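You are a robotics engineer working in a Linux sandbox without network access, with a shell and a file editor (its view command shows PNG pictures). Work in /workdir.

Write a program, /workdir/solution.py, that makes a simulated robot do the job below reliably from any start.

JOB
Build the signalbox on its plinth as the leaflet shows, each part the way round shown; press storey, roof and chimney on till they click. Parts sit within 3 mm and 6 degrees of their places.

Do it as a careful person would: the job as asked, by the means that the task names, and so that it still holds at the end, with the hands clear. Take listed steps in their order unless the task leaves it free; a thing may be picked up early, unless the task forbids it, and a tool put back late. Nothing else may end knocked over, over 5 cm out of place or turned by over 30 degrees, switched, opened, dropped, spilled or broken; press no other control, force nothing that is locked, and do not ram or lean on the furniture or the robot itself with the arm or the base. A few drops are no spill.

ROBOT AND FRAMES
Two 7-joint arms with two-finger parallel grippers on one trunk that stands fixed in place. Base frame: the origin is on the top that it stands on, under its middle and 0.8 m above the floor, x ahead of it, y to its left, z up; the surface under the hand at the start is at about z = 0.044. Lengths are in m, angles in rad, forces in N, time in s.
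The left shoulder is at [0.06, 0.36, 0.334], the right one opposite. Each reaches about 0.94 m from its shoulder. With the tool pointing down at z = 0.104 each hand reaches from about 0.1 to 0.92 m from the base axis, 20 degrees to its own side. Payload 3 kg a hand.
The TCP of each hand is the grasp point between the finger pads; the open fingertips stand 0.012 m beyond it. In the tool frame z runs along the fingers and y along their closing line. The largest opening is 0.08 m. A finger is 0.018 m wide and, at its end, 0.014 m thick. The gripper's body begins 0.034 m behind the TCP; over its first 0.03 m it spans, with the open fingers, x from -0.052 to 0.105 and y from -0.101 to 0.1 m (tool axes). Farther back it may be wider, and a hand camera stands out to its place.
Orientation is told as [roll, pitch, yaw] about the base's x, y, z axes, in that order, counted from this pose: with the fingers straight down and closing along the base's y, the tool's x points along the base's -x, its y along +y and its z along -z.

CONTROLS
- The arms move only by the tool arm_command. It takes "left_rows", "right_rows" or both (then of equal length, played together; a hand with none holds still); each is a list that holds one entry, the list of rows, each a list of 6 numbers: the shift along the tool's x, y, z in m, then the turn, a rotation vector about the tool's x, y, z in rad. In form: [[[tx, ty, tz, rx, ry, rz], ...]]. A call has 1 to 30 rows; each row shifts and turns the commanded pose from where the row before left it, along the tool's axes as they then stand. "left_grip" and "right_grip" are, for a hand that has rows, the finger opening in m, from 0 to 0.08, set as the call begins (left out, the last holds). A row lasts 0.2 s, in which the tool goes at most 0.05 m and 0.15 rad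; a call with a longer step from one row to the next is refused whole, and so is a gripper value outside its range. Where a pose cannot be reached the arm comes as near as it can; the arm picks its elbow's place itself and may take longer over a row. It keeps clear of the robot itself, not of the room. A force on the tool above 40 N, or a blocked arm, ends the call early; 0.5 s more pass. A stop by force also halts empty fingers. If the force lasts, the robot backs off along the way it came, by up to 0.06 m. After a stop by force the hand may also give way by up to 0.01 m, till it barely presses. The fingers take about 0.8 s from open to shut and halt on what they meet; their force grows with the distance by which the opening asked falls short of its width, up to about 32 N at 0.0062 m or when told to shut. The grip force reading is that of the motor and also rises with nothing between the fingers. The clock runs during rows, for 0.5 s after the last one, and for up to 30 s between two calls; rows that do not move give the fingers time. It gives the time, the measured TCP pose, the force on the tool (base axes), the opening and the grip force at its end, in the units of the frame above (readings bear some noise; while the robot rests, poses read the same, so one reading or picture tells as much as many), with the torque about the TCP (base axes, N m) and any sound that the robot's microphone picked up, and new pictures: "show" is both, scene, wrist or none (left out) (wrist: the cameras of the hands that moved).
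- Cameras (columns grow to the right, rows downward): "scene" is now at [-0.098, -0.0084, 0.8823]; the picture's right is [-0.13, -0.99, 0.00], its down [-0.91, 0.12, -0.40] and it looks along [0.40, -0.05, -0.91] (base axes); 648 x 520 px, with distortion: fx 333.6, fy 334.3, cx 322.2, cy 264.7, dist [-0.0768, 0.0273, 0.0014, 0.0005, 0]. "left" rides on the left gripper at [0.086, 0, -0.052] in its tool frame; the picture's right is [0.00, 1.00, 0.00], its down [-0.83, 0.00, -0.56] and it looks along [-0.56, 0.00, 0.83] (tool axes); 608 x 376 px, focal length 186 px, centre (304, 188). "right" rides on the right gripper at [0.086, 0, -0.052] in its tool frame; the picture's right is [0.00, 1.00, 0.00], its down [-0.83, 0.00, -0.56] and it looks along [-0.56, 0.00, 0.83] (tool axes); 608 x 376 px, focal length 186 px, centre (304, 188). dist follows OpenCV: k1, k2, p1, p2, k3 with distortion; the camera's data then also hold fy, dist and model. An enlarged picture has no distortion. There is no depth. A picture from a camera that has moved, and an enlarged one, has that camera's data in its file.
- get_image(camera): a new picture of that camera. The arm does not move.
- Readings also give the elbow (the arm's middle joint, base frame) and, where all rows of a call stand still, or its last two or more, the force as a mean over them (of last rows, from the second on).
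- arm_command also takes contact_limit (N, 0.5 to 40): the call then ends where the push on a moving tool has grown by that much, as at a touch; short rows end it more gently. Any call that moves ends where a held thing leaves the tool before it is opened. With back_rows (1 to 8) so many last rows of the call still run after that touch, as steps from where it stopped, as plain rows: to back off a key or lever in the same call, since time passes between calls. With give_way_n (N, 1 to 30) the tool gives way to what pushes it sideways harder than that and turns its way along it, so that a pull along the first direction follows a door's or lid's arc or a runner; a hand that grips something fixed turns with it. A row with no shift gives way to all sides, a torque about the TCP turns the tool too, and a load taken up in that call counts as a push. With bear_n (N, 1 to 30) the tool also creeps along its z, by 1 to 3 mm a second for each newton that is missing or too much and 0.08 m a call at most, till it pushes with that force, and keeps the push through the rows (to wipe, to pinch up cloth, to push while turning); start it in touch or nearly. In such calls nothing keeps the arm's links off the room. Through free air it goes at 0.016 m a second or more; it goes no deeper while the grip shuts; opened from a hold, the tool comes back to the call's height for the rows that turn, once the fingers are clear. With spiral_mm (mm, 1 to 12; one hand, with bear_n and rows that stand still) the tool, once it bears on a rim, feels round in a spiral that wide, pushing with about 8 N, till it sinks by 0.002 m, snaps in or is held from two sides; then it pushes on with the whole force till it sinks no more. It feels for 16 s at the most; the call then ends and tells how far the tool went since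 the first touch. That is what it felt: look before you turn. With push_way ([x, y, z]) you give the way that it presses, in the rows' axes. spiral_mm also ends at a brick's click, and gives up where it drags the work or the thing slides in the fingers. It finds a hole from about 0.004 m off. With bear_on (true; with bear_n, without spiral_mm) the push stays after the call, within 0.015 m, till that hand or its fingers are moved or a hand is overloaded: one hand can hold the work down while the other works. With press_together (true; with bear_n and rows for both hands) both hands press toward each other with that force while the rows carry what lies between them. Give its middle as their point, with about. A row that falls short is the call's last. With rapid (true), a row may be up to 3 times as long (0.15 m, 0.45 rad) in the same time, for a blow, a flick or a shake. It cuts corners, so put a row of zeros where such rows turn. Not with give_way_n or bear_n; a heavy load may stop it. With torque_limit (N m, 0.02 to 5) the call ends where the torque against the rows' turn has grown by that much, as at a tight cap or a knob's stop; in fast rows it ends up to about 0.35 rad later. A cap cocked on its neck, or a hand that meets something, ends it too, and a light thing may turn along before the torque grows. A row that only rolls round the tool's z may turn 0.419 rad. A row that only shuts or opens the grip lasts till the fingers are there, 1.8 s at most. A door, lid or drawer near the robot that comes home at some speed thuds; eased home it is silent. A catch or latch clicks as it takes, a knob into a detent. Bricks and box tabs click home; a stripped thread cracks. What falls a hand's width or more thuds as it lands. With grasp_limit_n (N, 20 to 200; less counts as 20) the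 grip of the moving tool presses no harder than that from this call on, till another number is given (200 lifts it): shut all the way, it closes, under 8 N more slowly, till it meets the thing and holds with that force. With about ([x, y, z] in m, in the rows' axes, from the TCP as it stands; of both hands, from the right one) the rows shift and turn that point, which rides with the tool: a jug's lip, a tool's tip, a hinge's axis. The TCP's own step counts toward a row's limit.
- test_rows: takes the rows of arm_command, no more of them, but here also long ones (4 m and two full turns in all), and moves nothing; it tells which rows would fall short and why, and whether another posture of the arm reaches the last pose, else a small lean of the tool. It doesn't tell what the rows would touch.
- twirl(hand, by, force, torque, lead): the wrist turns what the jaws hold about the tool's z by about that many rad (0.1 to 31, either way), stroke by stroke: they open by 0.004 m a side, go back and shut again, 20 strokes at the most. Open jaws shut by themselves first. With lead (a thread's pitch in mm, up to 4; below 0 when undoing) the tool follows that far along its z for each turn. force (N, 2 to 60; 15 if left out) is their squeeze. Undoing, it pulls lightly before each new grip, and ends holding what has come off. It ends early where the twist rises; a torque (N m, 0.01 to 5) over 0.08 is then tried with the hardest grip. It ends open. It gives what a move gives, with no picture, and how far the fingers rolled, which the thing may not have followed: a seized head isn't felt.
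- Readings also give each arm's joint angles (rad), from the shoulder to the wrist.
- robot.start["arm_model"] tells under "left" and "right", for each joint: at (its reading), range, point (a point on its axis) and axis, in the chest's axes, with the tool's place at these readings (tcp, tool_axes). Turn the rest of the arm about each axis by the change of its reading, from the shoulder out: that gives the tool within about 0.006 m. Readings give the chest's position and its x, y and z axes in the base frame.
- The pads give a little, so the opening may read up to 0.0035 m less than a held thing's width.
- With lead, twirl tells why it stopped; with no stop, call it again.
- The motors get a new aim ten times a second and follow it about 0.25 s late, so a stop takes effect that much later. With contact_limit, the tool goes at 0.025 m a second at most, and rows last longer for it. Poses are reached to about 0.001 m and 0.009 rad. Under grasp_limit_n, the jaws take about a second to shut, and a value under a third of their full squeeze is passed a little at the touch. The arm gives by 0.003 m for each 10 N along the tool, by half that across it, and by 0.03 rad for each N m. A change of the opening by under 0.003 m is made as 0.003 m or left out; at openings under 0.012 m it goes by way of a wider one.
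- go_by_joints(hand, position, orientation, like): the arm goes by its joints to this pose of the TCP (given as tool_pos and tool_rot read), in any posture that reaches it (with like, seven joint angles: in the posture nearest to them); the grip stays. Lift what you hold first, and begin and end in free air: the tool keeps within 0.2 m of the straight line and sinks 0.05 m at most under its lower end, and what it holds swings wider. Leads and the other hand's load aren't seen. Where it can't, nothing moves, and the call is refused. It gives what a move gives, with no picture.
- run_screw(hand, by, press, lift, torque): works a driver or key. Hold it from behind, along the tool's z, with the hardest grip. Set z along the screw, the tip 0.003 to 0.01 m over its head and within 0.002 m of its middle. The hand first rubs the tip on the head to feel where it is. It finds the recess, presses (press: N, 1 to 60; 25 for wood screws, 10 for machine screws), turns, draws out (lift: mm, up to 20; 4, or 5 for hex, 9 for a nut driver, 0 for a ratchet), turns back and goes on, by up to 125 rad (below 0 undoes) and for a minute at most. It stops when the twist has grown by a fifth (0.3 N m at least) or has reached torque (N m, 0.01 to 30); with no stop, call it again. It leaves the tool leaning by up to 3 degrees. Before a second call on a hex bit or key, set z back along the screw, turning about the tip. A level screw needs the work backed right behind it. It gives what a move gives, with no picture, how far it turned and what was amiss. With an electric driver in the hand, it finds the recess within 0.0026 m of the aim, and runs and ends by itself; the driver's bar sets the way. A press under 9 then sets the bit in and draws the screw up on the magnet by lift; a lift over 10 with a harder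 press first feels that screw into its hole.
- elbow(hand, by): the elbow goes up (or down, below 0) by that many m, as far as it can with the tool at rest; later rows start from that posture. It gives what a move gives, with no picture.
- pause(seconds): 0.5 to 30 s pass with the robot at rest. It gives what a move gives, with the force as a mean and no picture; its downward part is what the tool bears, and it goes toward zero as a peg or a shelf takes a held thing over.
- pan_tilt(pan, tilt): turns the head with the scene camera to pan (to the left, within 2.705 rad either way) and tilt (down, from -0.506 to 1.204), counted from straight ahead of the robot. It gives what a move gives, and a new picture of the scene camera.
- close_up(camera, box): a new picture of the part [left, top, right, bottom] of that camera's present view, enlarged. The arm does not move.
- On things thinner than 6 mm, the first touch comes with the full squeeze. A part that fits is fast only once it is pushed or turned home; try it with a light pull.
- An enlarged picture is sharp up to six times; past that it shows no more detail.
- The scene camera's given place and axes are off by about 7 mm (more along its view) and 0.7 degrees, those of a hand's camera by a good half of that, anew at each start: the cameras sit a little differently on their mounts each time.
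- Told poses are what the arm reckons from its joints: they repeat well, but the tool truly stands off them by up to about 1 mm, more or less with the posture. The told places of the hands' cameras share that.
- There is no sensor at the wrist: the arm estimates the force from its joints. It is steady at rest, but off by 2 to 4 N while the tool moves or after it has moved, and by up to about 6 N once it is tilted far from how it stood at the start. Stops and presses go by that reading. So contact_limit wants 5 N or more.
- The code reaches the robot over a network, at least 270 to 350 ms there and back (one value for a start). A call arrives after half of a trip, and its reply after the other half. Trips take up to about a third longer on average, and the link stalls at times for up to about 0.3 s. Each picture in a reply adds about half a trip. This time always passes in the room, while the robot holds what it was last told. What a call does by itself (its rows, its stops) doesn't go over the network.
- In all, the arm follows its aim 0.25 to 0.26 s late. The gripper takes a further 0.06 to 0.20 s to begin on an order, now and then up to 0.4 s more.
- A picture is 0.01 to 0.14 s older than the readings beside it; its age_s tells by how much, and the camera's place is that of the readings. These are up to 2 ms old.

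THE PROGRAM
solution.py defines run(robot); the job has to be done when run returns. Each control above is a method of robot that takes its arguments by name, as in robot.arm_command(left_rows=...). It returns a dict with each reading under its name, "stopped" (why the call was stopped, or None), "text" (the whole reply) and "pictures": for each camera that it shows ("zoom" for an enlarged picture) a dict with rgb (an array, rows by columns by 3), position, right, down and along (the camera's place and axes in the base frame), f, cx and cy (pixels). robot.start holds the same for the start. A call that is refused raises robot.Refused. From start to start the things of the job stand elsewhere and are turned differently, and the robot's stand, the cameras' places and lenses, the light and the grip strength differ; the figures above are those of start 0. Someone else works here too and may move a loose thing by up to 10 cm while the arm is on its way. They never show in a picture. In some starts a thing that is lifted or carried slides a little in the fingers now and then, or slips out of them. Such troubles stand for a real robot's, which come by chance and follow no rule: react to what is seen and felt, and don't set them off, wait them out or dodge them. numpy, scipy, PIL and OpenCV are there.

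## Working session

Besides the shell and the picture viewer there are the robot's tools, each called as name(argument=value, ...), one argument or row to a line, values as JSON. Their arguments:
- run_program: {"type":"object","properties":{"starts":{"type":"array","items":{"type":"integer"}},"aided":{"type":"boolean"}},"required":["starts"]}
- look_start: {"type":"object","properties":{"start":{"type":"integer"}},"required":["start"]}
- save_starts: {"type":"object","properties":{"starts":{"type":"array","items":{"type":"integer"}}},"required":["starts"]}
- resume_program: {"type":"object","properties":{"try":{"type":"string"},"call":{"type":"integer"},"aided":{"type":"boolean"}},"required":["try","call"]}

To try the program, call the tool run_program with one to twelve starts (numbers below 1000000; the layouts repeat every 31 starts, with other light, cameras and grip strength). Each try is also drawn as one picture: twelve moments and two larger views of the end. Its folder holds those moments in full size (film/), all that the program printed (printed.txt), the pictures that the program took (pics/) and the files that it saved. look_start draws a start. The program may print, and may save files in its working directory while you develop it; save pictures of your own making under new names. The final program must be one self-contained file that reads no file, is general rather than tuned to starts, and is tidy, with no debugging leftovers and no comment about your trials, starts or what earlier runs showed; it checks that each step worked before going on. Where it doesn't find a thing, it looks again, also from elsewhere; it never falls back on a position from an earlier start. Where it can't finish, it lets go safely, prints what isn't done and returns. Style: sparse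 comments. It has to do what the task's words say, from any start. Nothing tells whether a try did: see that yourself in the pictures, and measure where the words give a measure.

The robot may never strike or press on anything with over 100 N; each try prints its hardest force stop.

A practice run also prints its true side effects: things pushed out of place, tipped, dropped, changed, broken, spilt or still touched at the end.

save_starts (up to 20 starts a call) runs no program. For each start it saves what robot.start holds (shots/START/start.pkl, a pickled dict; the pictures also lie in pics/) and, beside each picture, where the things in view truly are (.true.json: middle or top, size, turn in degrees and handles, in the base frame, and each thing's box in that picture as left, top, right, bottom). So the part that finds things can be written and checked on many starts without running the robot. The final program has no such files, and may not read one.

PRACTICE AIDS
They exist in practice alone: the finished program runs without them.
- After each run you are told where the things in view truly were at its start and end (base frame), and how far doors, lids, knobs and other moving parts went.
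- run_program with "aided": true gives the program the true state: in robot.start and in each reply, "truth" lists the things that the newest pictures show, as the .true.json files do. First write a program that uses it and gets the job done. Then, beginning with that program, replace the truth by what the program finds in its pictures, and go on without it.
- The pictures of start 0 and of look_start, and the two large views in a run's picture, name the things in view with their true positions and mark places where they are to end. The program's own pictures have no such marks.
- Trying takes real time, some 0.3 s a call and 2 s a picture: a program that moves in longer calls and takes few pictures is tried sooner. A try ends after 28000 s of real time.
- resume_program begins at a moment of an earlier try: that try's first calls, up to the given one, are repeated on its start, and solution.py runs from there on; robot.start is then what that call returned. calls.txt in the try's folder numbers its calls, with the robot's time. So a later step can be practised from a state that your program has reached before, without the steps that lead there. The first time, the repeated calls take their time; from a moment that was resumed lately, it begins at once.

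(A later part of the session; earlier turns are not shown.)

```bash
cd /workdir && cat src/d_motion.py src/e_parts.py
```

```text
# ---------------------------------------------------------------- motion

PARKED = np.array([0, -0.75, 0, 1.6, 0, 2.0, 0])
WAYS_OUT = unit(np.array([(0, 0, 1), (-1, 0, 1), (-1, 0, 0.2), (-0.5, 1, 1), (-0.5, -1, 1), (1, 0, 1.5), (0, 1, 0.3), (0, -1, 0.3)]))
DETOURS = standing_at(np.kron([[0.04], [0.09], [0.16], [0.24]], WAYS_OUT[:6]))


class Trouble(Exception):
    pass


class NoWay(Trouble):
    pass


class Declined(Trouble):
    pass


class Shifted(Trouble):
    pass


class Arm:
    def __init__(self, rig, name):
        self.rig, self.name = rig, name
        start = rig.robot.start
        self.kin = Kinematics(start['arm_model'][name], np.array(start['chest position']))
        self.read(start)
        self.aim = self.tool.copy()
        self.opening = self.width
        self.holds, self.hold, self.held_width, self.span, self.is_sure = None, None, 0.0, 0.0, True
        self.mount_error, self.white = np.eye(4), np.ones(3, np.float32)
        self.other, self.trail = None, []

    def read(self, reply):
        if self.name + '_tool_pos' in reply:
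            turn = Rotation.from_euler('xyz', reply[self.name + '_tool_rot']).as_rotvec()
            self.tool = pose(reply[self.name + '_tool_pos'], turn) @ DOWN
            self.q = np.array(reply[self.name + '_joint angles'])
            self.width = reply[self.name + '_width']
            self.force = np.array(reply[self.name + '_contact_force'])

    def check_hold(self):
        part = self.holds
        if part is None:
            return
        part.pose = self.tool @ self.hold
        if self.width < 0.0006:
            self.holds, self.aim = None, self.tool.copy()
            part.dropped = self.rig.shaken = True
            part.forget()
            raise Trouble('the %s slipped out of the fingers' % part.name)
        if abs(self.width - self.held_width) > 0.003:
            self.held_width, self.aim = self.width, self.tool.copy()
            self.is_sure &= abs(self.width - self.span) < 0.003
            raise Shifted('the %s shifted in the fingers' % part.name)

    def link_margins(self, q, scene, alone=False):
        """Room that the links have beyond a safety distance: to the scene, to the other arm and to the robot's rest."""
        kin, rival = self.kin, self.other.kin
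        balls, size = kin.balls(q), kin.ball_size
        links = slice(4, kin.arm_balls)
        free = point_distance(balls[:, links], scene).min(2) - size[links] - 0.008
        shy = size + np.where(np.arange(len(size)) < kin.arm_balls, 0.03, 0.012)
        theirs = np.linalg.norm(balls[:, 2:, None] - rival.balls(PARKED if alone else self.other.q), axis=3) - shy
        own = np.linalg.norm(balls[:, 11:, None] - balls[:, None, :4], axis=3) - size[:4]
        feet = point_distance(balls[:, 11:], PEDESTAL_AXES) - 0.092
        return np.c_[free.min(1), (theirs.min(2) - shy[2:]).min(1), (np.minimum(own.min(2) - 0.018, feet.min(2)) - size[11:]).min(1)]

    def surroundings(self, scene):
        return np.vstack([scene, carried(self.other.tool, self.other.load())])

    def load(self):
        if self.holds is None:
            return NOTHING
        if self.is_sure:
            return carried(self.hold, self.holds.body)
        size = self.holds.shape.radius / MM
        return np.array([solid((-size, size), (-0.5 * size, 0.5 * size), (0, 12 + 1.5 * size))])

    def outline(self):
        return np.vstack([hand_boxes(self.width), self.load()])

    def eye(self):
        return self.tool @ CAMERA @ self.mount_error

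    def bulk(self):
        """Boxes for the hand and the links as they stand."""
        balls, size = self.kin.balls(self.q)[0, :self.kin.arm_balls], self.kin.ball_size[:self.kin.arm_balls]
        links = np.c_[balls, np.tile(np.eye(3).ravel(), (len(balls), 1)), np.outer(size, [0.8] * 3)]
        return np.vstack([carried(self.tool, hand_boxes(self.width)), links])

    def margins(self, q, scene):
        q, scene = np.atleast_2d(q), self.surroundings(scene)
        return np.c_[separation(carried(self.kin.forward(q), self.outline()), scene), self.link_margins(q, scene)]

    def ease(self, q, scene, alone):
        """How good each posture is, up to 1; below 0 it won't do."""
        room = (self.link_margins(q, self.surroundings(scene), alone) - (0, 0 if alone else 0.012, 0)) / (0.03, 0.03 if alone else 0.06, 0.03)
        value = np.minimum(room.min(1), (self.kin.slack(q) - 0.08) / 0.25)
        return np.minimum(value, 1) / (1 + 0.15 * q[:, 2] ** 2 + 0.04 * q[:, 4] ** 4)

    def nearness(self, q):
        return 1 / (1 + 0.2 * np.abs(q - self.q) @ (1, 1, 1, 1, 1, 1, 0.4))

    @contextlib.contextmanager
    def imagined(self, q):
        """Plan as if the arm stood in that posture."""
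        real = self.q, self.tool
        self.q, self.tool = q, self.kin.forward(q)[0]
        try:
            yield
        finally:
            self.q, self.tool = real

    def reach(self, goals, scene, alone=False):
        """The best posture for each tool pose, and its ease."""
        best, ease = np.zeros((len(goals), 7)), np.full(len(goals), -1.0)
        which, q = self.kin.postures(np.asarray(goals)) if len(goals) else ([], [])
        if len(q):
            value = self.ease(q, scene, alone)
            order = np.argsort(value * self.nearness(q) ** (not alone))
            best[which[order]], ease[which[order]] = q[order], value[order]
        return best, ease

    def reach_around(self, goal, ends, scene):
        """Postures at the ends, from which straight moves pass through the goal; None if there are none."""
        q = self.kin.postures(goal[None], 90)[1]
        if not len(q):
            return None
        value, found = self.ease(q, scene, True), []
        for end in ends:
            there, arrives = self.kin.follow(np.repeat(end[None], len(q), axis=0), q, 8)
            value = np.minimum(value, np.where(arrives, self.ease(there, scene, True) + 0.05, -1))
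            found.append(there)
        best = np.argmax(np.minimum(value, 0.6) * self.nearness(q))
        return [there[best] for there in found] if value[best] > 0 else None

    def mileage(self, path):
        steps = np.vstack([np.linspace(a, b, 6) for a, b in zip(path, path[1:])])
        return np.linalg.norm(np.diff(self.kin.forward(steps)[:, :3, 3], axis=0), axis=1).sum() + 0.015 * len(path)

    def route(self, start, goal, scene, berth=(0.015, 0.007, 0.025, 0)):
        """Joint waypoints to goal: straight, else by way of places near the ends or passed before, else by a random search."""
        ends = np.array([start, goal])
        tight = self.margins(ends, scene) - 0.001

        def free(a, b):
            steps = np.linspace(a, b, 2 + int(np.abs(b - a).max() / 0.025))
            away = np.linalg.norm(steps[:, None] - ends, axis=2)[..., None]
            need = np.minimum((tight + np.where(tight > 0, 0.01, 0.1) * away).min(1), berth)
            return all((self.margins(steps[k::4], scene) > need[k::4]).all() for k in (3, 1, 0, 2) if k < len(steps))

        if free(start, goal):
            return [start, goal]
        trees = []
        for end in ends:
            vias = self.kin.follow(DETOURS @ self.kin.forward(end), end, 8)[0]
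            trees.append([[end]] + [[end, via] for via in vias if free(end, via)])
        back = [start]
        for via in self.trail[::-1]:
            if free(back[-1], via):
                back = back + [via]
                trees[0].append(back)
        for mine, theirs in sorted(itertools.product(*trees), key=lambda pair: self.mileage(pair[0] + pair[1][::-1]))[:250]:
            if free(mine[-1], theirs[-1]):
                return mine + theirs[::-1]
        paths = [path for path in (self.explore(trees, free) for _ in range(3)) if path]
        if not paths and berth[2]:
            return self.route(start, goal, scene, (0.008, 0.004, 0, 0))
        if not paths:
            raise NoWay('no free way for the %s arm' % self.name)
        return min((self.shorten(path, free) for path in paths), key=self.mileage)

    def shorten(self, path, free):
        for _ in range(3):
            path = [q for a, b in zip(path, path[1:]) for q in (a, (a + b) / 2)] + path[-1:]
            kept = [0]
            while kept[-1] < len(path) - 1:
                i = kept[-1]
                kept.append(next(j for j in range(len(path) - 1, i, -1) if j == i + 1 or free(path[i], path[j])))
            path = [path[i] for i in kept][::-1]
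        return path[::-1]

    def explore(self, trees, free):
        """Grow a random tree of paths from each end till the two meet."""
        def grow(tree, aim, strides):
            path = tree[np.linalg.norm(np.array([path[-1] for path in tree]) - aim, axis=1).argmin()]
            for _ in range(strides):
                left = np.linalg.norm(aim - path[-1])
                new = aim if left < 0.4 else path[-1] + (aim - path[-1]) * 0.4 / left
                if not free(path[-1], new):
                    break
                path = path + [new]
                tree.append(path)
                if left < 0.4:
                    break
            return path

        random, trees = self.rig.random, [list(tree) for tree in trees]
        ends = np.array([tree[0][0] for tree in trees])
        low = np.maximum(ends.min(0) - 0.8, self.kin.low + 0.1)
        high = np.minimum(ends.max(0) + 0.8, self.kin.high - 0.1)
        for k in range(800):
            near = np.clip(random.normal(ends[0] + random.random() * (ends[1] - ends[0]), 0.35), low, high)
            mine = grow(trees[k % 2], near if k % 4 < 2 or k < 40 else random.uniform(low, high), 3)
            theirs = grow(trees[1 - k % 2], mine[-1], 20)
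            if np.array_equal(mine[-1], theirs[-1]):
                return (mine + theirs[-2::-1])[::-1 if k % 2 else 1]
        return None

    def way_out(self, q, scene):
        """The posture to which a straight move takes the hand from close among things into the open."""
        tool, lengths = self.kin.forward(q)[0], np.arange(29) * 0.005
        ways = np.vstack([WAYS_OUT, -tool[:3, 2], unit(UP - tool[:3, 2])])
        tracks = standing_at((ways[:, None] * lengths[:, None]).reshape(-1, 3)) @ tool
        room = separation(carried(tracks, self.outline()), self.surroundings(scene), 0.012).reshape(len(ways), -1)
        gain = (room + 3 * np.minimum.accumulate(room, axis=1) - 4 * room[0, 0] - 0.03 * lengths).ravel()
        if gain.max() < 0.003:
            return q
        there, arrives = self.kin.follow(tracks, q, 8)
        links = self.link_margins(np.vstack([q, there]), self.surroundings(scene))
        gain *= arrives & (links[1:] > np.minimum(links[0], 0.005) - 0.002).all(1)
        return there[gain.argmax()] if gain.max() > 0 else q

    def travel(self, goal, scene):
        """Go to a posture: by the joints through the open, slowly and straight where things are close."""
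        end = self.way_out(goal, scene)
        for _ in range(3):
            start = self.way_out(self.q, scene)
            path = self.route(start, end, scene)
            self.trail = self.trail[-6:] + path
            if start is not self.q:
                self.creep(self.kin.forward(start)[0])
            if all(self.swing(a, b) for a, b in zip(path, path[1:])) or self.is_at(self.kin.forward(end)[0], 0.004):
                break
        else:
            raise NoWay('the %s arm strays from its way' % self.name)
        if end is not goal:
            self.creep(self.kin.forward(goal)[0])

    def creep(self, goal):
        stopped = self.move(goal, step=0.005, contact_limit=12)
        if stopped or not self.is_at(goal, 0.008):
            raise Trouble('the %s hand met something' % self.name)

    def swing(self, a, b):
        """Go along a straight line of the joints, in short stretches where the robot might choose another way.
        Tells whether the arm has kept to the line."""
        tools, length = self.kin.forward(np.linspace(a, b, 11)), np.abs(b - a).max()
        track = tools[:, :3, 3]
        bulge = np.linalg.norm(track - np.linspace(track[0], track[-1], 11), axis=1).max()
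        sag = min(track[0, 2], track[-1, 2]) - track[:, 2].min()
        awkward = b[1] < -0.8 or self.kin.slack(b) < 0.15 or self.link_margins(b, ROBOT_BOXES)[0, 1:].min() < 0.012
        if bulge > 0.12 or sag > 0.03 or awkward and length > 0.4 or not self.go_by_joints(tools[-1], b):
            if length > 0.3:
                return self.swing(a, (a + b) / 2) and self.swing((a + b) / 2, b)
            if self.move(*tools[2::2], step=0.03) or not self.is_at(tools[-1], 0.01):
                raise NoWay('the %s arm did not get through' % self.name)
        return np.abs(self.kin.balls(self.q) - self.kin.balls(b))[0, 2:].max() < 0.05

    def go_by_joints(self, goal, q):
        angles = Rotation.from_matrix((goal @ DOWN)[:3, :3]).as_euler('xyz')
        try:
            stopped = self.rig.call('go_by_joints', hand=self.name, position=goal[:3, 3].tolist(),
                                    orientation=angles.tolist(), like=q.tolist())['stopped']
        except Declined:
            return False
        self.aim = self.tool.copy() if stopped else goal
        if stopped:
            raise NoWay(stopped)
        return True

    def is_at(self, goal, tolerance):
        distance, angle = gap(goal, self.tool)
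        return distance < tolerance and angle < 10 * tolerance

    def rows(self, goals, step):
        rows, at = [], self.aim
        for goal in goals:
            distance, angle = gap(at, goal)
            n = max(1, int(np.ceil(max(distance / step, angle / min(0.12, 8 * step)) - 1e-6)))
            track = [blend(at, goal, k / n) for k in range(n + 1)]
            rows += [np.r_[D[:3, 3], turn_of(D)].tolist() for D in (inv(a) @ b for a, b in zip(track, track[1:]))]
            at = goal
        return rows

    def move(self, *goals, step=0.02, grip=None, **options):
        """Move in straight lines through the tool poses; tells why it stopped, if it did."""
        rows = self.rows(goals, step)
        if grip is not None:
            self.opening = options[self.name + '_grip'] = float(np.clip(grip, 0, 0.08))
        for k in range(0, len(rows), 30):
            reply = self.rig.call('arm_command', **{self.name + '_rows': [rows[k:k + 30]]}, **options)
            if reply['stopped']:
                self.aim = self.tool.copy()
                return reply['stopped']
        self.aim = goals[-1].copy() if self.is_at(goals[-1], 0.006) else self.tool.copy()
        return None

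    def bear(self, force, way, rows=6, **options):
        """Push along the way with that force."""
        self.move(*[self.aim] * rows, bear_n=force, push_way=(unit(way) @ self.aim[:3, :3]).tolist(), **options)
        self.aim = self.tool.copy()

    def grip(self, opening, **options):
        return self.move(self.aim, grip=opening, **options)


class Rig:
    def __init__(self, robot):
        self.robot = robot
        self.random = np.random.default_rng(0)
        self.left, self.right = Arm(self, 'left'), Arm(self, 'right')
        self.left.other, self.right.other = self.right, self.left
        self.arms, self.clicks, self.shaken = [self.left, self.right], 0, False

    def call(self, control, **arguments):
        try:
            reply = getattr(self.robot, control)(**arguments)
        except self.robot.Refused as refusal:
            raise Declined(str(refusal)) from None
        self.clicks += any(line.startswith('heard') and ('snap' in line or 'click' in line) for line in reply['text'].splitlines())
        for arm in self.arms:
            arm.read(reply)
        for arm in self.arms:
            arm.check_hold()
        return reply


# ---------------------------------------------------------------- the kit (mm; x toward the stairs, y to the back)

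def plinth_pieces():
    post = [block((49, 58), (23, 32), (0, 60), CREAM), block((46, 49), (28.4, 32), (0, 59.4), CREAM),
            block((46, 49.6), (20, 23.6), (0, 59.4), CREAM), block((54.4, 58), (20, 23), (0, 59.4), CREAM)]
    return ([block((-73, 97), (-48, 48), (-10, 0), CREAM)] + mirrored(post)
            + rim((59.6, 87.7), (-41, 31.2), (0, 4.5), 2.75, CREAM))


def panel(xs, zs, layer, colour):
    return block(xs, (-2 - 0.02 * layer, 2 + 0.02 * layer), zs, colour)


def wall_pieces(half):
    return [block((-half, half), (-2, 2), (0, 59.9), BRICK), block((-half, half), (-2, 2), (59.9, 60), CREAM)]


def window_pieces():
    window = [panel((12.4, 31.6), (18.5, 43.5), 1, CREAM), panel((10.7, 33.3), (43.5, 47), 1, CREAM)]
    window += [panel(xs, zs, 2, BLACK) for xs in ((14.2, 21.2), (22.8, 29.8)) for zs in ((20, 31), (32.7, 43.3))]
    return wall_pieces(48.5) + mirrored(window, sy=(1,))


def door_pieces():
    return wall_pieces(22.5) + [panel((-10.8, 10.8), (1, 49.7), 1, CREAM), panel((-12.3, 12.3), (49.7, 53), 1, CREAM),
                                panel((-9.3, 9.3), (1, 49.7), 2, GREEN)]


def floor_pieces():
    angles = np.arange(17) * np.pi / 8
    ring = [(np.array([(-36 + r * np.cos(a), 11 + r * np.sin(a), z) for r in (7.3, 9.7) for a in pair for z in (9, 14)]), STEEL)
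            for pair in zip(angles, angles[1:])]
    return ([block((-58, 58), (-32, 32), (5.1, 9), GREEN), block((-54.1, 54.1), (-26, 26), (8, 9.02), WOOD),
             block((-45.6, 45.6), (-23, 23), (0, 5.1), PLAIN)] + ring
            + mirrored([block((45.7, 52.6), (18.65, 25.5), (9, 13), GREEN)]) + rim((-25, 37), (-18, 0), (9, 17.9), 2.5, BLACK))


def heater_pieces():
    return ([rod(0, 0, 6.4, (0, 22), BLACK), rod(0, 0, (6.4, 5), (22, 24.5), BLACK), rod(0, 0, 2, (24.5, 43.5), BLACK)]
            + [rod(0, 0, 6.55, (z - 0.5, z + 0.5), BUSY) for z in (6.5, 14.5, 21.5)])


def lever_pieces():
    pieces = [block((-28, 28), (-6, 6), (0, 18), BLACK)]
    for x in (-22.5, -13.5, -4.5, 4.5, 13.5, 22.5):
        pieces += [block((x - 1.7, x + 1.7), (-5.1, 5.1), (17, 18.3), BUSY), rod(x, 0, 1.1, (32.3, 38.3), STEEL),
                   block((x - 1, x + 1), (-1.3, 1.3), (18.3, 32.3), BUSY)]
    return pieces


def storey_pieces():
    def band(zs, colour):
        return rim((-56, 56), (-29, 29), zs, 3, colour)

    pieces = band((0, 21), CREAM) + band((21, 24), GREEN) + band((51, 56), GREEN)
    pieces += mirrored([block((51, 56), (26, 29), (24, 51), CREAM), block((53, 56), (24, 26), (24, 51), CREAM)])
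    pieces += mirrored([block((x - 1, x + 1), (26, 29), (24, 51), CREAM) for x in (-36, -18, 0, 18, 36)], sx=(1,))
    pieces += mirrored([block((53, 56), (-1, 1), (24, 51), CREAM)], sy=(1,))
    return pieces + [block((55.5, 56.2), (2, 23), (0, 37.5), GREEN)]


def roof_pieces():
    def gable(half, lift, colour):
        profile = ((-35.6, 5), (35.6, 5), (35.6, 5.4 + lift), (-35.6, 5.4 + lift), (0, 22.4 + lift))
        return np.array([(x, y, z) for x in (-half, half) for y, z in profile]), colour

    return [gable(62.9, 1, SLATE), gable(63, 0, PLAIN), block((-52, 52), (-25, 25), (0, 5), PLAIN)] + rim((-39, -21), (-9, 9), (18, 34), 4.3, STEEL)


def chimney_pieces():
    tip = np.array([(x * r, y * r, z) for x in (1, -1) for y in (1, -1) for r, z in ((2.9, 0), (4, 1.3), (4, 9))])
    return ([(tip, BRICK), block((-7, 7), (-7, 7), (9, 26.8), BRICK), block((-8, 8), (-8, 8), (26.8, 29.4), CREAM),
             rod(0, 0, (3.9, 3.1), (29.4, 38.7), BRICK), rod(0, 0, 3.7, (38.7, 39.7), BRICK)])


def stairs_pieces():
    pieces = [block((-11, 11), (-33, 33), (0, 6.5), GREEN)]
    for k in range(8):
        y, z = -27.7 + 5.19 * k, 13.6 + 7.2 * k
        back = 33 if k == 7 else y + 5.19
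        pieces += [block((-11, 11), (y, back), (6.5, z - 0.8), GREEN), block((-11, 11), (y - 0.6, back), (z - 0.8, z), WOOD)]
    return pieces


STAIRS_SLIDE = 0.028
UPRIGHT = [np.eye(4)]
TOPPLED = [rot_x(np.pi / 2), rot_x(-np.pi / 2), rot_y(np.pi / 2), rot_y(-np.pi / 2), rot_x(np.pi)]
LEANING = [pose(turn=np.arccos(up[2]) * unit(np.cross(up, UP))) for up in sphere(60)]


class Part:
    """A part of the kit. Each face pair is: closing axis, its span, the spans of the other two axes, and a merit."""

    def __init__(self, name, pieces, colour, turns, body, faces=(), seat=(0, 0, 0), yaw=0, depth=0, base='plinth', top=(0, 0, 0),
                 topples=()):
        self.name, self.colour, self.turns, self.faces, self.base = name, colour, turns, faces, base
        self.shape = Shape(pieces, 1.5 if np.ptp(np.vstack([v for v, _ in pieces]), axis=0).max() < 70 else 2.5)
        self.body = np.array([solid(*spans) for spans in body])
        self.seat, self.depth = shift(*np.multiply(seat, MM)) @ rot_z(yaw * DEG), depth * MM
        self.top, self.topples = np.multiply(top, MM), list(topples)
        self.set_down, self.pose, self.last_seen = self.seat, None, None
        self.misses, self.setbacks, self.stays = [], [], []
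        self.grasps, self.seat_value, self.best, self.stages, self.patience = None, None, 0, None, 0.6
        self.clicks, self.tries = name in ('storey', 'roof', 'chimney'), 0
        self.clicked = self.fitted = self.dropped = self.aside = False

    def at(self, T):
        twin = copy.copy(self)
        twin.pose = T
        return twin

    def forget(self):
        self.pose, self.last_seen = None, self.middle()

    def trust(self, kind, T):
        """Less for a kind of target that has failed with the present hold, and least for the very same."""
        return np.prod([0.3 if np.abs(T - failed).max() < 0.3 else 0.7 for failed_kind, failed in self.setbacks if failed_kind == kind])

    def boxes(self):
        return carried(self.pose, self.body)

    def copies(self, T):
        """The poses in which the part looks the same as at T."""
        return T @ np.array([rot_z(k * 2 * np.pi / self.turns) for k in range(self.turns)])

    def middle(self):
        return apply(self.pose, self.shape.centre)

    def mass_centre(self):
        return apply(self.pose, np.average(self.body[:, :3], 0, self.body[:, 12:].prod(1)))

    def bearing(self):
        """The heading of an axis that lies level."""
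        x, y = self.pose[:2, np.abs(self.pose[2, :3]).argmin()]
        return np.arctan2(y, x)

    def outline(self, T=None):
        return apply(self.pose if T is None else T, self.shape.corners)


def plinth_part():
    posts = [((46 * x, 58 * x), (20 * y, 32 * y), (0, 60)) for x in (1, -1) for y in (1, -1)]
    return Part('plinth', plinth_pieces(), CREAM, 1, posts + [((-73, 97), (-48, 48), (-10, 0)), ((59.6, 87.7), (-41, 31.2), (0, 4.5))])


def wall_part(name, pieces, half, seat, yaw):
    spans = ((-half, half), (-2, 2), (0, 60))
    return Part(name, pieces, BRICK, 2, [spans], [(1, spans, 1), (0, spans, 0.6), (2, spans, 0.3)], seat, yaw, 60, top=(0, 0, 60))


def kit_parts():
    slab, slot = ((-58, 58), (-32, 32), (5, 9)), ((-25, 37), (-18, 0), (9, 18))
    drum, frame = ((-6.4, 6.4), (-6.4, 6.4), (0, 22)), ((-28, 28), (-6, 6), (0, 18))
    storey, socket = ((-56, 56), (-29, 29), (0, 56)), ((-39, -21), (-9, 9), (20, 34))
    eaves, stack = ((-63, 63), (-35.6, 35.6), (5, 7)), ((-7.5, 7.5), (-7.5, 7.5), (9, 29.4))
    flue, landing = ((-3.5, 3.5), (-3.5, 3.5), (0, 39.7)), ((-11, 11), (8.6, 33), (0, 64))
    risers = [((-11, 11), (-28.3 + 5.19 * k, 33), (6.4 + 7.2 * k, 13.6 + 7.2 * k)) for k in (0, 4, 6)]
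    steps = [((-11, 11), (y, 33), (0, z)) for y, z in ((-33, 6.5), (-28.3, 20.8), (-17.9, 35.2), (-7.5, 49.6), (2.8, 64))]
    slopes = [((-63, 63), (-y, y), (5, z)) for y, z in ((27, 14.7), (18, 19.1), (9, 23.4))]
    parts = [
        wall_part('long blind wall', wall_pieces(48.5), 48.5, (0, 26, 0), 0),
        wall_part('short blind wall', wall_pieces(22.5), 22.5, (52, 0, 0), 90),
        wall_part('window wall', window_pieces(), 48.5, (0, -26, 0), 0),
        wall_part('door wall', door_pieces(), 22.5, (-52, 0, 0), 90),
        Part('floor', floor_pieces(), GREEN, 1, [slab, slot, ((-45.6, 45.6), (-23, 23), (0, 5)), ((-46, -26), (1, 21), (9, 14))],
             [(1, slot, 1), (1, slab, 1), (0, slot, 0.8)], (0, 0, 55), depth=5, top=(6, -9, 18)),
        Part('heater', heater_pieces(), BLACK, 16, [drum, ((-2, 2), (-2, 2), (22, 43.5))], [(1, ((-1, 1),) + drum[1:], 1)],
             (-36, 11, 64.6), depth=5, base='floor', top=(0, 0, 43.5)),
        Part('lever frame', lever_pieces(), BLACK, 2, [frame, ((-24, 24), (-1.3, 1.3), (18, 38.3))], [(1, frame, 1), (0, frame, 0.5), (0, frame[:2] + ((11, 18),), 0.7)],
             (6, -9, 64.8), depth=9, base='floor', top=(0, 0, 38.3), topples=TOPPLED[:1]),
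        Part('storey', storey_pieces(), GREEN, 1, [storey], [(1, storey, 1)], (0, 0, 64), depth=4, base='floor', top=(0, 0, 56)),
        Part('roof', roof_pieces(), SLATE, 1, [eaves, socket, ((-63, 63), (-35.6, 35.6), (5, 10.4)), ((-52, 52), (-25, 25), (0, 5))] + slopes,
             [(1, socket, 1), (1, eaves, 0.7), (0, socket, 0.7)], (0, 0, 115.7), depth=4.5, base='storey', top=(0, 0, 23.4)),
        Part('chimney', chimney_pieces(), BRICK, 4, [stack, flue], [(1, stack, 1), (2, flue, 0.7)],
             (-30, 0, 140.6), depth=9, base='roof', top=(0, 0, 39.7), topples=TOPPLED[:1]),
        Part('stairs', stairs_pieces(), GREEN, 1, steps, [(0, ((-11, 11), (-33, 33), (0, 64)), 1), (2, landing, 0.8)] + [(1, riser, 0.7) for riser in risers], (73.65, -4.9, 0), depth=4.5, top=(0, 20, 64), topples=TOPPLED[2:4]),
    ]
    parts[-1].set_down = parts[-1].seat @ shift(y=0.033 - STAIRS_SLIDE) @ rot_x(-np.arctan(0.0045 / (0.0664 - STAIRS_SLIDE))) @ shift(y=-0.033)
    return parts
```

```bash
cd /workdir && cat src/f_bench.py src/g_grasp.py
```

```text
# ---------------------------------------------------------------- the bench, and looking at it

UNEXPLORED = np.array([solid((-100, 1200), (-900, 900), (-100, 120)), solid((360, 1200), (-900, 900), (0, 290)),
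                       solid((550, 700), (-900, 900), (0, 1200), rot_z(53.3 * DEG)), *ROBOT_BOXES])
GROUND = np.array([solid((-900, 900), (-700, 900), (-100, -24)), solid((-251, 549), (-222, 98), (-100, -10))])
FURNISHING = np.array([
    solid((122, 550), (0, 30), (0, 306), shift(0, -0.090, -0.005) @ rot_x(-30 * DEG)),
    solid((122, 550), (-60, 110), (-10, 40)), solid((122, 550), (-25, 110), (40, 100)), solid((122, 550), (10, 110), (100, 255)),
    solid((45, 900), (112, 215), (-24, 80)), solid((60, 900), (215, 600), (-24, 150)), solid((380, 650), (130, 330), (-24, 300)),
    solid((-165, 100), (112, 215), (-24, -9)), solid((-162, -100), (130, 200), (-24, 20)),
    solid((-900, 900), (280, 400), (-24, 1200), rot_z(53.3 * DEG)),
    solid((-79, 103), (-54, 54), (-10, -4)), solid((440, 460), (-182, -162), (-10, 0))])
PATCHES = [('left', 0.42, 0.25), ('left', 0.23, 0.25), ('left', 0.24, -0.02), ('right', 0.24, -0.1), ('right', 0.22, -0.33)]
FAR_PATCHES = [('left', 0.55, 0.12), ('left', 0.28, 0.45), ('left', 0.08, 0.12), ('right', 0.08, -0.15), ('right', 0.25, -0.52)]
PLAINEST_LAST = ['window wall', 'door wall', 'long blind wall', 'short blind wall', 'roof', 'storey', 'floor',
                 'stairs', 'chimney', 'heater', 'lever frame']


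def lattice(xs, ys, step):
    x, y = np.meshgrid(np.arange(*xs, step), np.arange(*ys, step))
    return np.c_[x.ravel(), y.ravel(), np.zeros(x.size)]


def disc(middle, radius, step):
    points = lattice((-radius, radius), (-radius, radius), step)
    return points[np.linalg.norm(points, axis=1) < radius] + (middle[0], middle[1], 0)


WORKSPACE = lattice((0.08, 0.53), (-0.52, 0.46), 0.007)
TABLE = lattice((0, 0.75), (-0.6, 0.6), 0.007)


def in_sight(eyes, points, boxes):
    """For each eye, which of the points no box hides."""
    c, R, h = split(boxes)
    start = np.einsum('ebi,bij->ebj', eyes[:, None] - c, R)[:, None].astype(np.float32)
    rate = np.einsum('pbi,bij->pbj', points[:, None] - c, R).astype(np.float32) - start + np.float32(1e-9)
    middle, spread = -start / rate, h.astype(np.float32) / np.abs(rate)
    enter, leave = (middle - spread).max(-1), (middle + spread).min(-1)
    return ~((enter < leave) & (leave > 0) & (enter < 0.99)).any(2)


def insight(part, eyes, boxes, count=80):
    """How firmly a picture from each eye would fix the part's pose."""
    shape, T = part.shape, part.pose
    points, runs = apply(T, shape.points[:count]), shape.runs[:count] @ T[:3, :3].T
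    outlook = ((apply(inv(T), eyes) - shape.centre) @ OUTLOOKS.T).argmax(1)
    rays = points - eyes[:, None]
    pull = np.cross(rays, runs) / (rays ** 2).sum(2, keepdims=True)
    pull *= (shape.edge_shows[outlook, :count] & in_sight(eyes, points, boxes))[..., None]
    J = np.concatenate([pull, np.cross(points - part.middle(), pull) / shape.radius], 2)
    return J.transpose(0, 2, 1) @ J


def outline_of(target):
    return target.outline() if isinstance(target, Part) else target


def sight_worth(target, eyes, boxes, earlier):
    """What a picture of a part, or of some points, from each eye would add to those from the earlier eyes."""
    if isinstance(target, Part):
        firmness = insight(target, np.vstack([eyes] + earlier), boxes)
        return np.linalg.det(4 * np.eye(6) + firmness[len(eyes):].sum(0) + firmness[:len(eyes)]) ** 0.5
    ways = unit(np.vstack([eyes] + earlier) - target.mean(0))
    aside = np.linalg.norm(np.cross(ways[:len(eyes), None], ways[len(eyes):]), axis=2).min(1, initial=1)
    return in_sight(eyes, target[::1 + len(target) // 40], boxes).mean(1) ** 2 * (0.15 + aside)


class Bench(Rig):
    def __init__(self, robot):
        super().__init__(robot)
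        self.plinth, self.parts = plinth_part(), kit_parts()
        self.named = {part.name: part for part in self.parts + [self.plinth]}
        self.racks, self.sightings, self.plinth_views, self.posts = NOTHING, [], [], []

    def ground(self):
        return carried(self.plinth.pose, GROUND)

    def things(self, *left_out):
        """Boxes for all that stands on the ground."""
        if self.plinth.pose is None:
            return ROBOT_BOXES
        names = [part.name for part in left_out if part]
        known = [part.boxes() for name, part in self.named.items() if part.pose is not None and name not in names]
        return np.vstack([carried(self.plinth.pose, FURNISHING), ROBOT_BOXES, self.racks] + known)

    def scene(self, *left_out):
        return UNEXPLORED if self.plinth.pose is None else np.vstack([self.ground(), self.things(*left_out)])

    def go(self, arm, q):
        arm.travel(q, self.scene(arm.holds))

    def park(self, arm):
        if np.abs(arm.q - PARKED).max() > 0.3:
            try:
                self.go(arm, PARKED)
            except NoWay:
                self.go(arm.other, PARKED)
                self.go(arm, PARKED)

    def snap(self, arm, points, margin=0.01):
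        """An enlarged picture of the points from where the arm stands."""
        local = apply(inv(arm.eye()), points)
        depth = np.maximum(local[:, 2:], 0.03)
        uv, border = local[:, :2] / depth * FOCAL + FRAME / 2, margin / depth * FOCAL
        low, high = np.clip((uv - border).min(0), 0, FRAME), np.clip((uv + border).max(0), 0, FRAME)
        half = FRAME / 2 * np.clip(((high - low) / FRAME).max(), 1 / 6, 1)
        middle = np.clip((low + high) / 2, half, FRAME - half)
        box = np.round(np.r_[middle - half, middle + half]).astype(int).tolist()
        picture = self.call('close_up', camera=arm.name, box=box)['pictures']['zoom']
        return View(picture, arm, np.vstack([arm.bulk(), arm.other.bulk(), ROBOT_BOXES]))

    def move_to_see(self, arm, target, distances, slants, blockers, earlier):
        """Bring the camera to the sight of the target that adds most to those from the earlier camera poses, if there is one."""
        points, scene = outline_of(target), self.scene(arm.holds)
        aims = [rot_z(azimuth) @ rot_y(np.pi - slant * DEG) @ shift(z=-distance)
                for distance in np.atleast_1d(distances) for slant in slants for azimuth in np.arange(12) * np.pi / 6]
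        aims = shift(*(points.min(0) + points.max(0)) / 2) @ np.array(aims)
        worth = sight_worth(target, aims[:, :3, 3], np.vstack([blockers, arm.other.bulk()]), [eye[:3, 3] for eye in earlier])
        holds = np.array([rot_z(roll * DEG) @ rot_x(-0.25) @ inv(CAMERA) for roll in (90, 30, 150, -90)])
        goals, worth = (aims[:, None] @ holds).reshape(-1, 4, 4), np.repeat(worth, len(holds))
        free = separation(carried(goals, arm.outline()), arm.surroundings(scene)) > 0.025
        free &= worth > 0.15 * (worth * free).max()
        q, ease = arm.reach(goals[free], scene)
        merit = np.clip(ease - 0.03, 0, 0.6) * worth[free] * arm.nearness(q) ** 0.5
        for eye in earlier:
            merit *= 1 + 0.15 * np.linalg.norm(goals[free, :3, 1] - eye[:3, 0], axis=1)
        for k in np.argsort(-merit)[:min(4, np.count_nonzero(merit))]:
            with contextlib.suppress(NoWay):
                self.go(arm, q[k])
                return True
        return False

    def look(self, arm, target, distances, slants, count, blockers, earlier=(), margin=0.01):
        views = []
        while len(views) < count and self.move_to_see(arm, target, distances, slants, blockers, [view.camera for view in [*earlier, *views]]):
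            views.append(self.snap(arm, outline_of(target), margin))
        return views

    def look_at(self, target, *how, **more):
        """The same, with the nearer arm if it can."""
        for arm in self.arms if outline_of(target)[:, 1].mean() > -0.04 else self.arms[::-1]:
            if arm.holds is None:
                self.park(arm.other)
                views = self.look(arm, target, *how, **more)
                if views:
                    return views
        return []

    def places(self, points, scene):
        """Poses at the points on which a loose part can rest: level, or sloping over the board's edge."""
        table, board = self.ground()
        low, high = table[2] + table[14], board[2] + board[14]
        points = np.c_[points[:, :2], np.full(len(points), high)]
        edge = board[None] + np.r_[np.zeros(14), 1]
        out = point_distance(points, edge)[:, 0]
        level = standing_at(points - np.outer(out > 0, UP) * (high - low))
        near = np.abs(out - 0.01) < 0.035
        fall = np.hstack([point_distance(points[near] + MM * axis, edge) - out[near, None] for axis in np.eye(3)[:2]])
        sloping = standing_at(points[near] - np.outer(np.clip(0.25 * out[near], -0.004, 0.012), UP))
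        sloping[:, :3, :3] = Rotation.from_rotvec(0.25 * np.cross(UP, unit(np.c_[fall, 0 * out[near]]))).as_matrix()
        places = np.vstack([level, sloping])
        return places[point_distance(places[:, :3, 3] + (0, 0, 0.016), scene).min(1) > 0]

    def find_plinth(self):
        self.park(self.right)
        area, views = lattice((0.25, 0.56), (-0.1, 0.26), 0.007) + (0, 0, 0.014), []
        for _ in range(3):
            views += self.look(self.left, area, 0.45, (15, 30), 3, self.things(), views)
            self.left.white = white_of(views)
            for guess in sweep(self.plinth, UPRIGHT, standing_at(area), views, NOTHING, self.random, 3)[0]:
                if self.calibrate(self.look(self.left, self.plinth.outline(guess), 0.36, (20, 35, 50), 4, self.things()), guess):
                    return
        raise Trouble('the plinth is not to be seen')

    def calibrate(self, views, T):
        """Learn from pictures of the plinth where it stands and how the cameras sit."""
        for tolerances in ([0.008] * 5 + [0.004] * 5 + [0.002] * 5, [0.003] * 3 + [0.0015] * 4):
            seen = Sighting(self.plinth, T, views, tolerances, self.random)
            seen.home, seen.hold = shift(*T[:2, 3], 0.024) @ rot_z(heading(T)), within((1e3, 1e3, 0.3), (0.03, 0.03, 100))
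            reconcile([seen], self.arms)
            T = seen.pose
        self.note('calibrate', T, seen.shares, seen.trust)
        if len(views) < 3 or np.median(seen.shares * (seen.trust > 0.2)) < 0.65:
            return False
        self.plinth.pose, self.plinth_views, self.sightings = shift(*T[:3, 3]) @ rot_z(heading(T)), views, [seen]
        return True

    def scan(self, patches):
        views = []
        for name, *middle in patches:
            arm, points = getattr(self, name), self.places(disc(middle, 0.19, 0.03), self.scene(*self.parts))[:, :3, 3]
            self.park(arm.other)
            views += self.look(arm, points + (0, 0, 0.02), 0.42, (5, 20, 32), 2, self.things(*self.parts)) if len(points) else []
        return views

    def guesses(self, part, rests, points, views, count=6):
        scene, things = self.scene(part), self.things(part)
        places = np.vstack([self.places(points, scene), self.perches(points, part)])
        return sweep(part, rests, places, [view.behind(things) for view in views], scene, self.random, count)

    def perches(self, points, part):
        """Poses at the points on top of the plinth and, for a part that was dropped, of the other parts."""
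        below = [other.boxes() for other in self.named.values()
                 if other.pose is not None and other is not part and (part.dropped or other is self.plinth)]
        eye = np.array([0.3, 0, 20])
        depths = box_depths(eye, points - eye, np.vstack(below))
        return standing_at(eye + (points - eye)[depths < 1] * depths[depths < 1, None])

    def survey(self):
        self.find_plinth()
        views = self.scan(PATCHES)
        self.right.white = white_of([view for view in views if view.arm is self.right] or views)
        closer = self.look(self.right, self.plinth.outline(), 0.27, (20, 35, 50), 4, self.things(self.plinth))
        self.calibrate(self.plinth_views + [view.behind(self.things(self.plinth)) for view in closer], self.plinth.pose)
        for part in map(self.named.get, PLAINEST_LAST):
            poses, scores = self.guesses(part, UPRIGHT + part.topples, WORKSPACE, views)
            part.pose = poses[0]
            self.note('survey', part, scores[:3])
        walls = [part for part in self.parts if 'wall' in part.name]
        self.racks = np.array([solid(np.multiply((-1, 1), wall.body[0, 12] / MM), (side * 2.5, side * 8), (0, 15), wall.pose)
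                               for wall in walls for side in (1, -1)])

    def examine(self, part, guess):
        """Look closely where the part may lie, and tell whether it is there."""
        part.pose, things, views = guess, self.things(part), []
        for count in (2, 1):
            views += self.look_at(part, 0.25, (20, 35, 50), count, things, views, margin=0.025)
            if not views:
                break
            shown = [view.behind(things) for view in views]
            half_turned = guess @ shift(*part.shape.centre) @ rot_z(np.pi) @ shift(*-part.shape.centre)
            found = np.vstack([self.guesses(part, rests, disc(part.middle(), 0.022, 0.005), views, 4)[0]
                               for rests in [UPRIGHT + TOPPLED] + [LEANING] * part.dropped])
            poses, scores = climb(part.shape, np.vstack([[guess, half_turned], found]), shown, [0.003] * 3 + [0.0015] * 3, self.random, 300)
            seen = max((Sighting(part, T, shown, [0.002] * 3 + [0.001] * 3, self.random)
                        for T in poses[distinct(part.shape, poses, scores, 4, 0.002)]), key=Sighting.merit)
            self.note('examine', part.name, seen.merit(), seen.shares, seen.scores)
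            if seen.merit() > 0.6 and len(views) > 1:
                self.settle(part, seen)
                self.sightings.append(seen)
                reconcile(self.sightings, self.arms)
                part.pose = seen.pose
                self.note('found', part, seen.trust)
                return True
            if seen.merit() < 0.5:
                break
        part.pose = None
        return False

    def settle(self, part, seen):
        """Where the part is seen to lie about level on the table or the board, take it to lie just so."""
        reconcile(self.sightings + [seen], self.arms)
        up = seen.pose[2, :3]
        lean = np.cross(seen.pose[:3, np.abs(up).argmax()] * np.sign(up[np.abs(up).argmax()]), UP)
        level = nudge(seen.pose, np.r_[0, 0, 0, lean])
        for floor in self.ground():
            sink = part.outline(level)[:, 2].min() - floor[2] - floor[14]
            if np.linalg.norm(lean) < 2 * DEG and abs(sink) < 0.003:
                seen.home, seen.hold = raised(level, -sink), within((1e3, 1e3, 0.7), (0.3, 0.3, 100))

    def locate(self, part):
        """Find the part: where it was seen last, else around there, else anywhere in reach."""
        if part.pose is not None:
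            guess = part.pose
            part.forget()
            if self.examine(part, guess):
                return
        around = disc(part.last_seen, 0.18, 0.007)
        for attempt in range(4):
            if attempt % 2:
                points, views = TABLE, self.scan(PATCHES + FAR_PATCHES)
            else:
                targets = np.vstack([self.places(around, self.scene(*self.parts))[:, :3, 3], part.last_seen])
                points, views = around, self.look_at(targets, 0.38 - 0.03 * attempt, (5, 20, 32), 3 + attempt, self.things(*self.parts))
            poses, scores = self.guesses(part, UPRIGHT + TOPPLED, points, views)
            if part.dropped or attempt > 1:
                leaning, their_scores = self.guesses(part, LEANING, points, views)
                poses = np.vstack([poses, leaning])[np.argsort(-np.r_[scores, their_scores - 0.02])]
                scores = np.sort(np.r_[scores, their_scores - 0.02])[::-1]
            middles = poses[:, :3, :3] @ part.shape.centre + poses[:, :3, 3]
            fresh = [k for k in range(len(poses)) if (np.linalg.norm(middles[:k] - middles[k], axis=1) > 0.02).all()]
            self.note('search', part.name, middles[fresh], scores[fresh], poses[0])
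            if any(self.examine(part, poses[k]) for k in fresh[:1 + (attempt + 1) // 2]):
                return
        raise Trouble('the %s is not to be found' % part.name)

    def neighbours(self, part):
        """The loose parts around this one, the nearest first."""
        loose = [other for other in self.parts if other is not part and other.pose is not None and not other.fitted]
        apart = {other: np.linalg.norm(other.middle() - part.middle()) for other in loose}
        return sorted((other for other in loose if apart[other] < 0.24), key=apart.get)

    def nearest_arm(self, part):
        return min(self.arms, key=lambda arm: np.linalg.norm(arm.tool[:3, 3] - part.middle()))

    def review(self, part):
        """Make sure that the loose parts around this one still lie where they were seen."""
        others = self.neighbours(part)
        view = others and self.snap(self.nearest_arm(part), np.vstack([other.outline() for other in others]))
        for other in others:
            shown = view.behind(self.things(other))
            if shown.shows(apply(other.pose, other.shape.spots)).mean() > 0.7:
                seen = Sighting(other, other.pose, [shown], [0.003] * 2 + [0.0015] * 3, self.random)
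                self.note('review', other.name, seen.merit())
                if seen.merit() < 0.4:
                    with contextlib.suppress(Trouble):
                        self.locate(other)

    def check_door(self, storey):
        """The storey's ends differ only in the door: look at one, and turn the pose round if need be."""
        patch = np.array([(57, y, z) for y in (7, 12, 18) for z in (5, 10, 16)]) * MM
        both, votes = np.vstack([patch, patch * (1, -1, 1)]), 0
        ends = {1: storey.pose, -1: storey.pose @ rot_z(np.pi)}
        for side in sorted(ends, key=lambda side: -apply(ends[side], patch[0])[2]) * 2:
            points = apply(ends[side], both)
            for view in self.look_at(points + 0.01 * ends[side][:3, 0], 0.25, (35, 50), 1, self.things(), margin=0.03):
                eye = view.camera[:3, 3]
                if in_sight(eye[None], points, self.things()).mean() > 0.7 and unit(eye - points[0]) @ ends[side][:3, 0] > 0.2:
                    u, v = np.clip(view.project(points)[0], 0, view.size - 1).astype(int).T
                    door, boards = np.median(view.evidence(0)[8 + GREEN][v, u].reshape(2, -1), axis=1) / 127
                    votes += side * np.clip(3 * (door - boards - 0.5), -1, 1)
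                    self.note('door', side, door, boards)
            if abs(votes) > 0.8:
                break
        storey.pose = ends[1 if votes >= 0 else -1]

    def note(self, *words):
        pass


# ---------------------------------------------------------------- grasps

PICK_PLAY, SEAT_PLAY = 0.01, 0.006
SKEWS = [(a * DEG, 0, 0) for a in (-15, 15, -30, 30)] + [(0, 0, a * DEG) for a in (-15, 15, -30, 30, -45, 45)]

Grasps = collections.namedtuple('Grasps', 'tool width merit family')


def pad_patches(flat):
    """Places of a finger pad on a face whose points are given in the tool's x and z: TCP, the points touched, depth."""
    low, high = flat[:, 0].min(), flat[:, 0].max()
    middle, spread = (low + high) / 2, (high - low) / 2
    for x in middle + np.linspace(-1, 1, 7 if spread > 0.012 else 5) * max(spread - 0.005, 0.006):
        band = flat[np.abs(flat[:, 0] - x) < 0.009]
        for depth in np.array([2.5, 4, 5.5, 7, 9, 11.5, 14, 18, 24, 32]) * MM:
            tip = band[:, 1].min() + depth
            patch = band[np.abs(band[:, 1] - tip + 0.01) < 0.01]
            if len(patch) > 5:
                yield np.array([x, tip - 0.012]), patch, depth


def grasps_of(part):
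    """Tool poses in the part's frame. Those of one family differ only in place."""
    found, family = [], itertools.count()
    for axis, spans, merit in part.faces:
        spans = np.array(spans) * MM
        ticks = [[span.mean()] if k == axis else np.arange(span[0] + MM / 2, span[1], MM) for k, span in enumerate(spans)]
        face = np.stack(np.meshgrid(*ticks), -1).reshape(-1, 3)
        face = face[point_distance(face, part.body).min(1) < 0]
        width, upright = np.ptp(spans[axis]), pose()
        upright[:3, :3] = np.roll(np.eye(3), axis - 1, axis=0)
        for angle in np.add.outer([0, 90, 180, 270], [-6, 0, 6, 15, 30, 45, 60, 75]).ravel() * DEG:
            turn, kin = upright @ rot_y(angle), (next(family), next(family))
            local = face @ turn[:3, :3]
            for tcp, patch, depth in pad_patches(local[:, ::2]):
                centre = patch.mean(0)
                lever = np.linalg.norm(centre - (part.shape.centre @ turn[:3, :3])[::2])
                value = (merit * min(1, np.sqrt(patch.var(0).sum()) / 0.006) * min(1, depth / 0.009) ** 0.5
                         / (1 + (lever / 0.05) ** 2) / (1 + ((centre[0] - tcp[0]) / 0.008) ** 2))
                tool = turn @ shift(tcp[0], local[0, 1], tcp[1])
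                found += [(tool, width, value, kin[0]), (tool @ np.diag([-1, -1, 1, 1]), width, value, kin[1])]
    grasps = Grasps(*map(np.array, zip(*found)))
    free = (hand_room(grasps.tool, grasps.width + 0.001, part.body, False) > 0) & (hand_room(grasps.tool, None, part.body) > 0.004) & (grasps.merit > 0.1)
    free &= grasps.width < 0.074
    return Grasps(*(field[free] for field in grasps))


def hand_room(tools, openings, boxes, palm=True):
    """The gap between the boxes and the hand at each tool pose; without openings, the fingers are left out."""
    room = np.full(len(tools), 0.012)
    if not len(tools):
        return room
    middle = tools[:, :3, 3].mean(0)
    boxes = boxes[point_distance(middle[None], boxes)[0] < 0.2 + np.linalg.norm(tools[:, :3, 3] - middle, axis=1).max()]
    for opening in [None] if openings is None else np.unique(openings):
        hand = np.vstack([PALM if palm else NOTHING, NOTHING if opening is None else finger_boxes(opening)])
        which = np.flatnonzero(openings == opening) if opening is not None else np.arange(len(tools))
        for batch in np.array_split(which, 1 + len(which) // 500):
            room[batch] = separation(carried(tools[batch], hand), boxes, 0.012)
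    return room


def skewed(part, grasps, skew):
    """The grasps with the hand turned askew and opened wider, so that the part comes round as the fingers shut."""
    tools = grasps.tool @ shift(z=0.005) @ pose(turn=skew) @ shift(z=-0.005)
    angle = np.linalg.norm(skew)
    widths = np.round(grasps.width / np.cos(angle) + 0.018 * np.tan(angle), 3)
    free = (widths < 0.075) & (hand_room(tools, opened(widths, PICK_PLAY), part.body) > 0.0015)
    return Grasps(tools, widths, grasps.merit * free / (1 + grasps.width / 0.02 * angle / 0.3), grasps.family)


def opened(width, play):
    return np.clip(width + play, 0.013, 0.08) * (width > 0)


def side_by_side(tool, width, tools, widths):
    """How well a hand at each of the tool poses can come and go while another at the tool pose holds the same part."""
    backs = standing_at(np.outer((0, -0.02, -0.05), UP))
    boxes = carried(tool @ backs, hand_boxes(opened(width, PICK_PLAY))).reshape(-1, 15)
    value = np.clip(10 * np.linalg.norm((tools - tool)[:, :3] @ (0, 0, -0.22, 1), axis=1) - 1.8, 0, 1)
    for back in backs:
        k = np.flatnonzero(value)
        value[k] = np.clip((hand_room(tools[k] @ back, opened(widths[k], PICK_PLAY), boxes) - 0.003) / 0.007, 0, value[k])
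    return value


def pushes(tools, opening=0.0):
    """Ways to push with the fingertips, given as their poses in the part's frame."""
    tools = np.array([tool @ shift(z=-0.012) @ rot_z(flip) for tool in tools for flip in (0, np.pi)])
    return Grasps(tools, np.full(len(tools), opening), np.ones(len(tools)), np.arange(len(tools)))


FINGERTIPS = np.array([(x, y, 12) for x in (-9, 9) for y in (-14.5, 14.5)]) * MM
ATTITUDES = np.array([rot_z(way) @ rot_y(lean * DEG) @ rot_z(spin - way) @ DOWN for lean in (0, 20, 40, 55)
                      for way in np.arange(8 if lean else 1) * np.pi / 4 for spin in np.arange(16) * np.pi / 8])


def touches(part, side):
    """Tool poses at which the shut fingertips touch the part where it faces that way: on its top, or low on a side."""
    points, spot = part.outline(), part.mass_centre()
    tools = rot_z(part.bearing()) @ ATTITUDES
    corners = FINGERTIPS @ tools[:, :3, :3].transpose(0, 2, 1)
    rear = corners @ (side + UP)
    leading = (rear < rear.min(1, keepdims=True) + 0.002)[..., None]
    tools[:, :3, 3] = spot + side * ((points - spot) @ side).max() - (corners * leading).sum(1) / leading.sum(1)
    if side[2] == 0:
        gap_below = np.clip(0.2 * np.ptp(points[:, 2]), 0.0015, 0.003)
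        tools[:, 2, 3] = points[:, 2].min() + gap_below - corners[..., 2].min(1)
    return tools[hand_room(shift(*0.003 * side) @ tools, np.zeros(len(tools)), part.boxes()) > 0]


def squared(hold, grasp):
    """A part's pose in the hand, once the pads have turned and centred it as the grasp has it."""
    stray = hold @ grasp
    return shift(stray[0, 3], 0, stray[2, 3]) @ rot_y(turn_of(stray)[1]) @ inv(grasp)


SLIPS = np.array([shift(x * MM, 0, z * MM) @ rot_y(a * DEG) for x in range(-10, 11, 2) for z in range(-6, 17, 2)
                  for a in (-45, -38, -31, -25, -20, -15, -11, -7, -3, 0, 3, 7, 11, 15, 20, 25, 31, 38, 45)])
WIDE_SLIPS = np.array([shift(x * MM, 0, z * MM) @ rot_y(a * DEG) for x in range(-24, 25, 3) for z in range(-9, 31, 3) for a in range(-120, 121, 6)])
```

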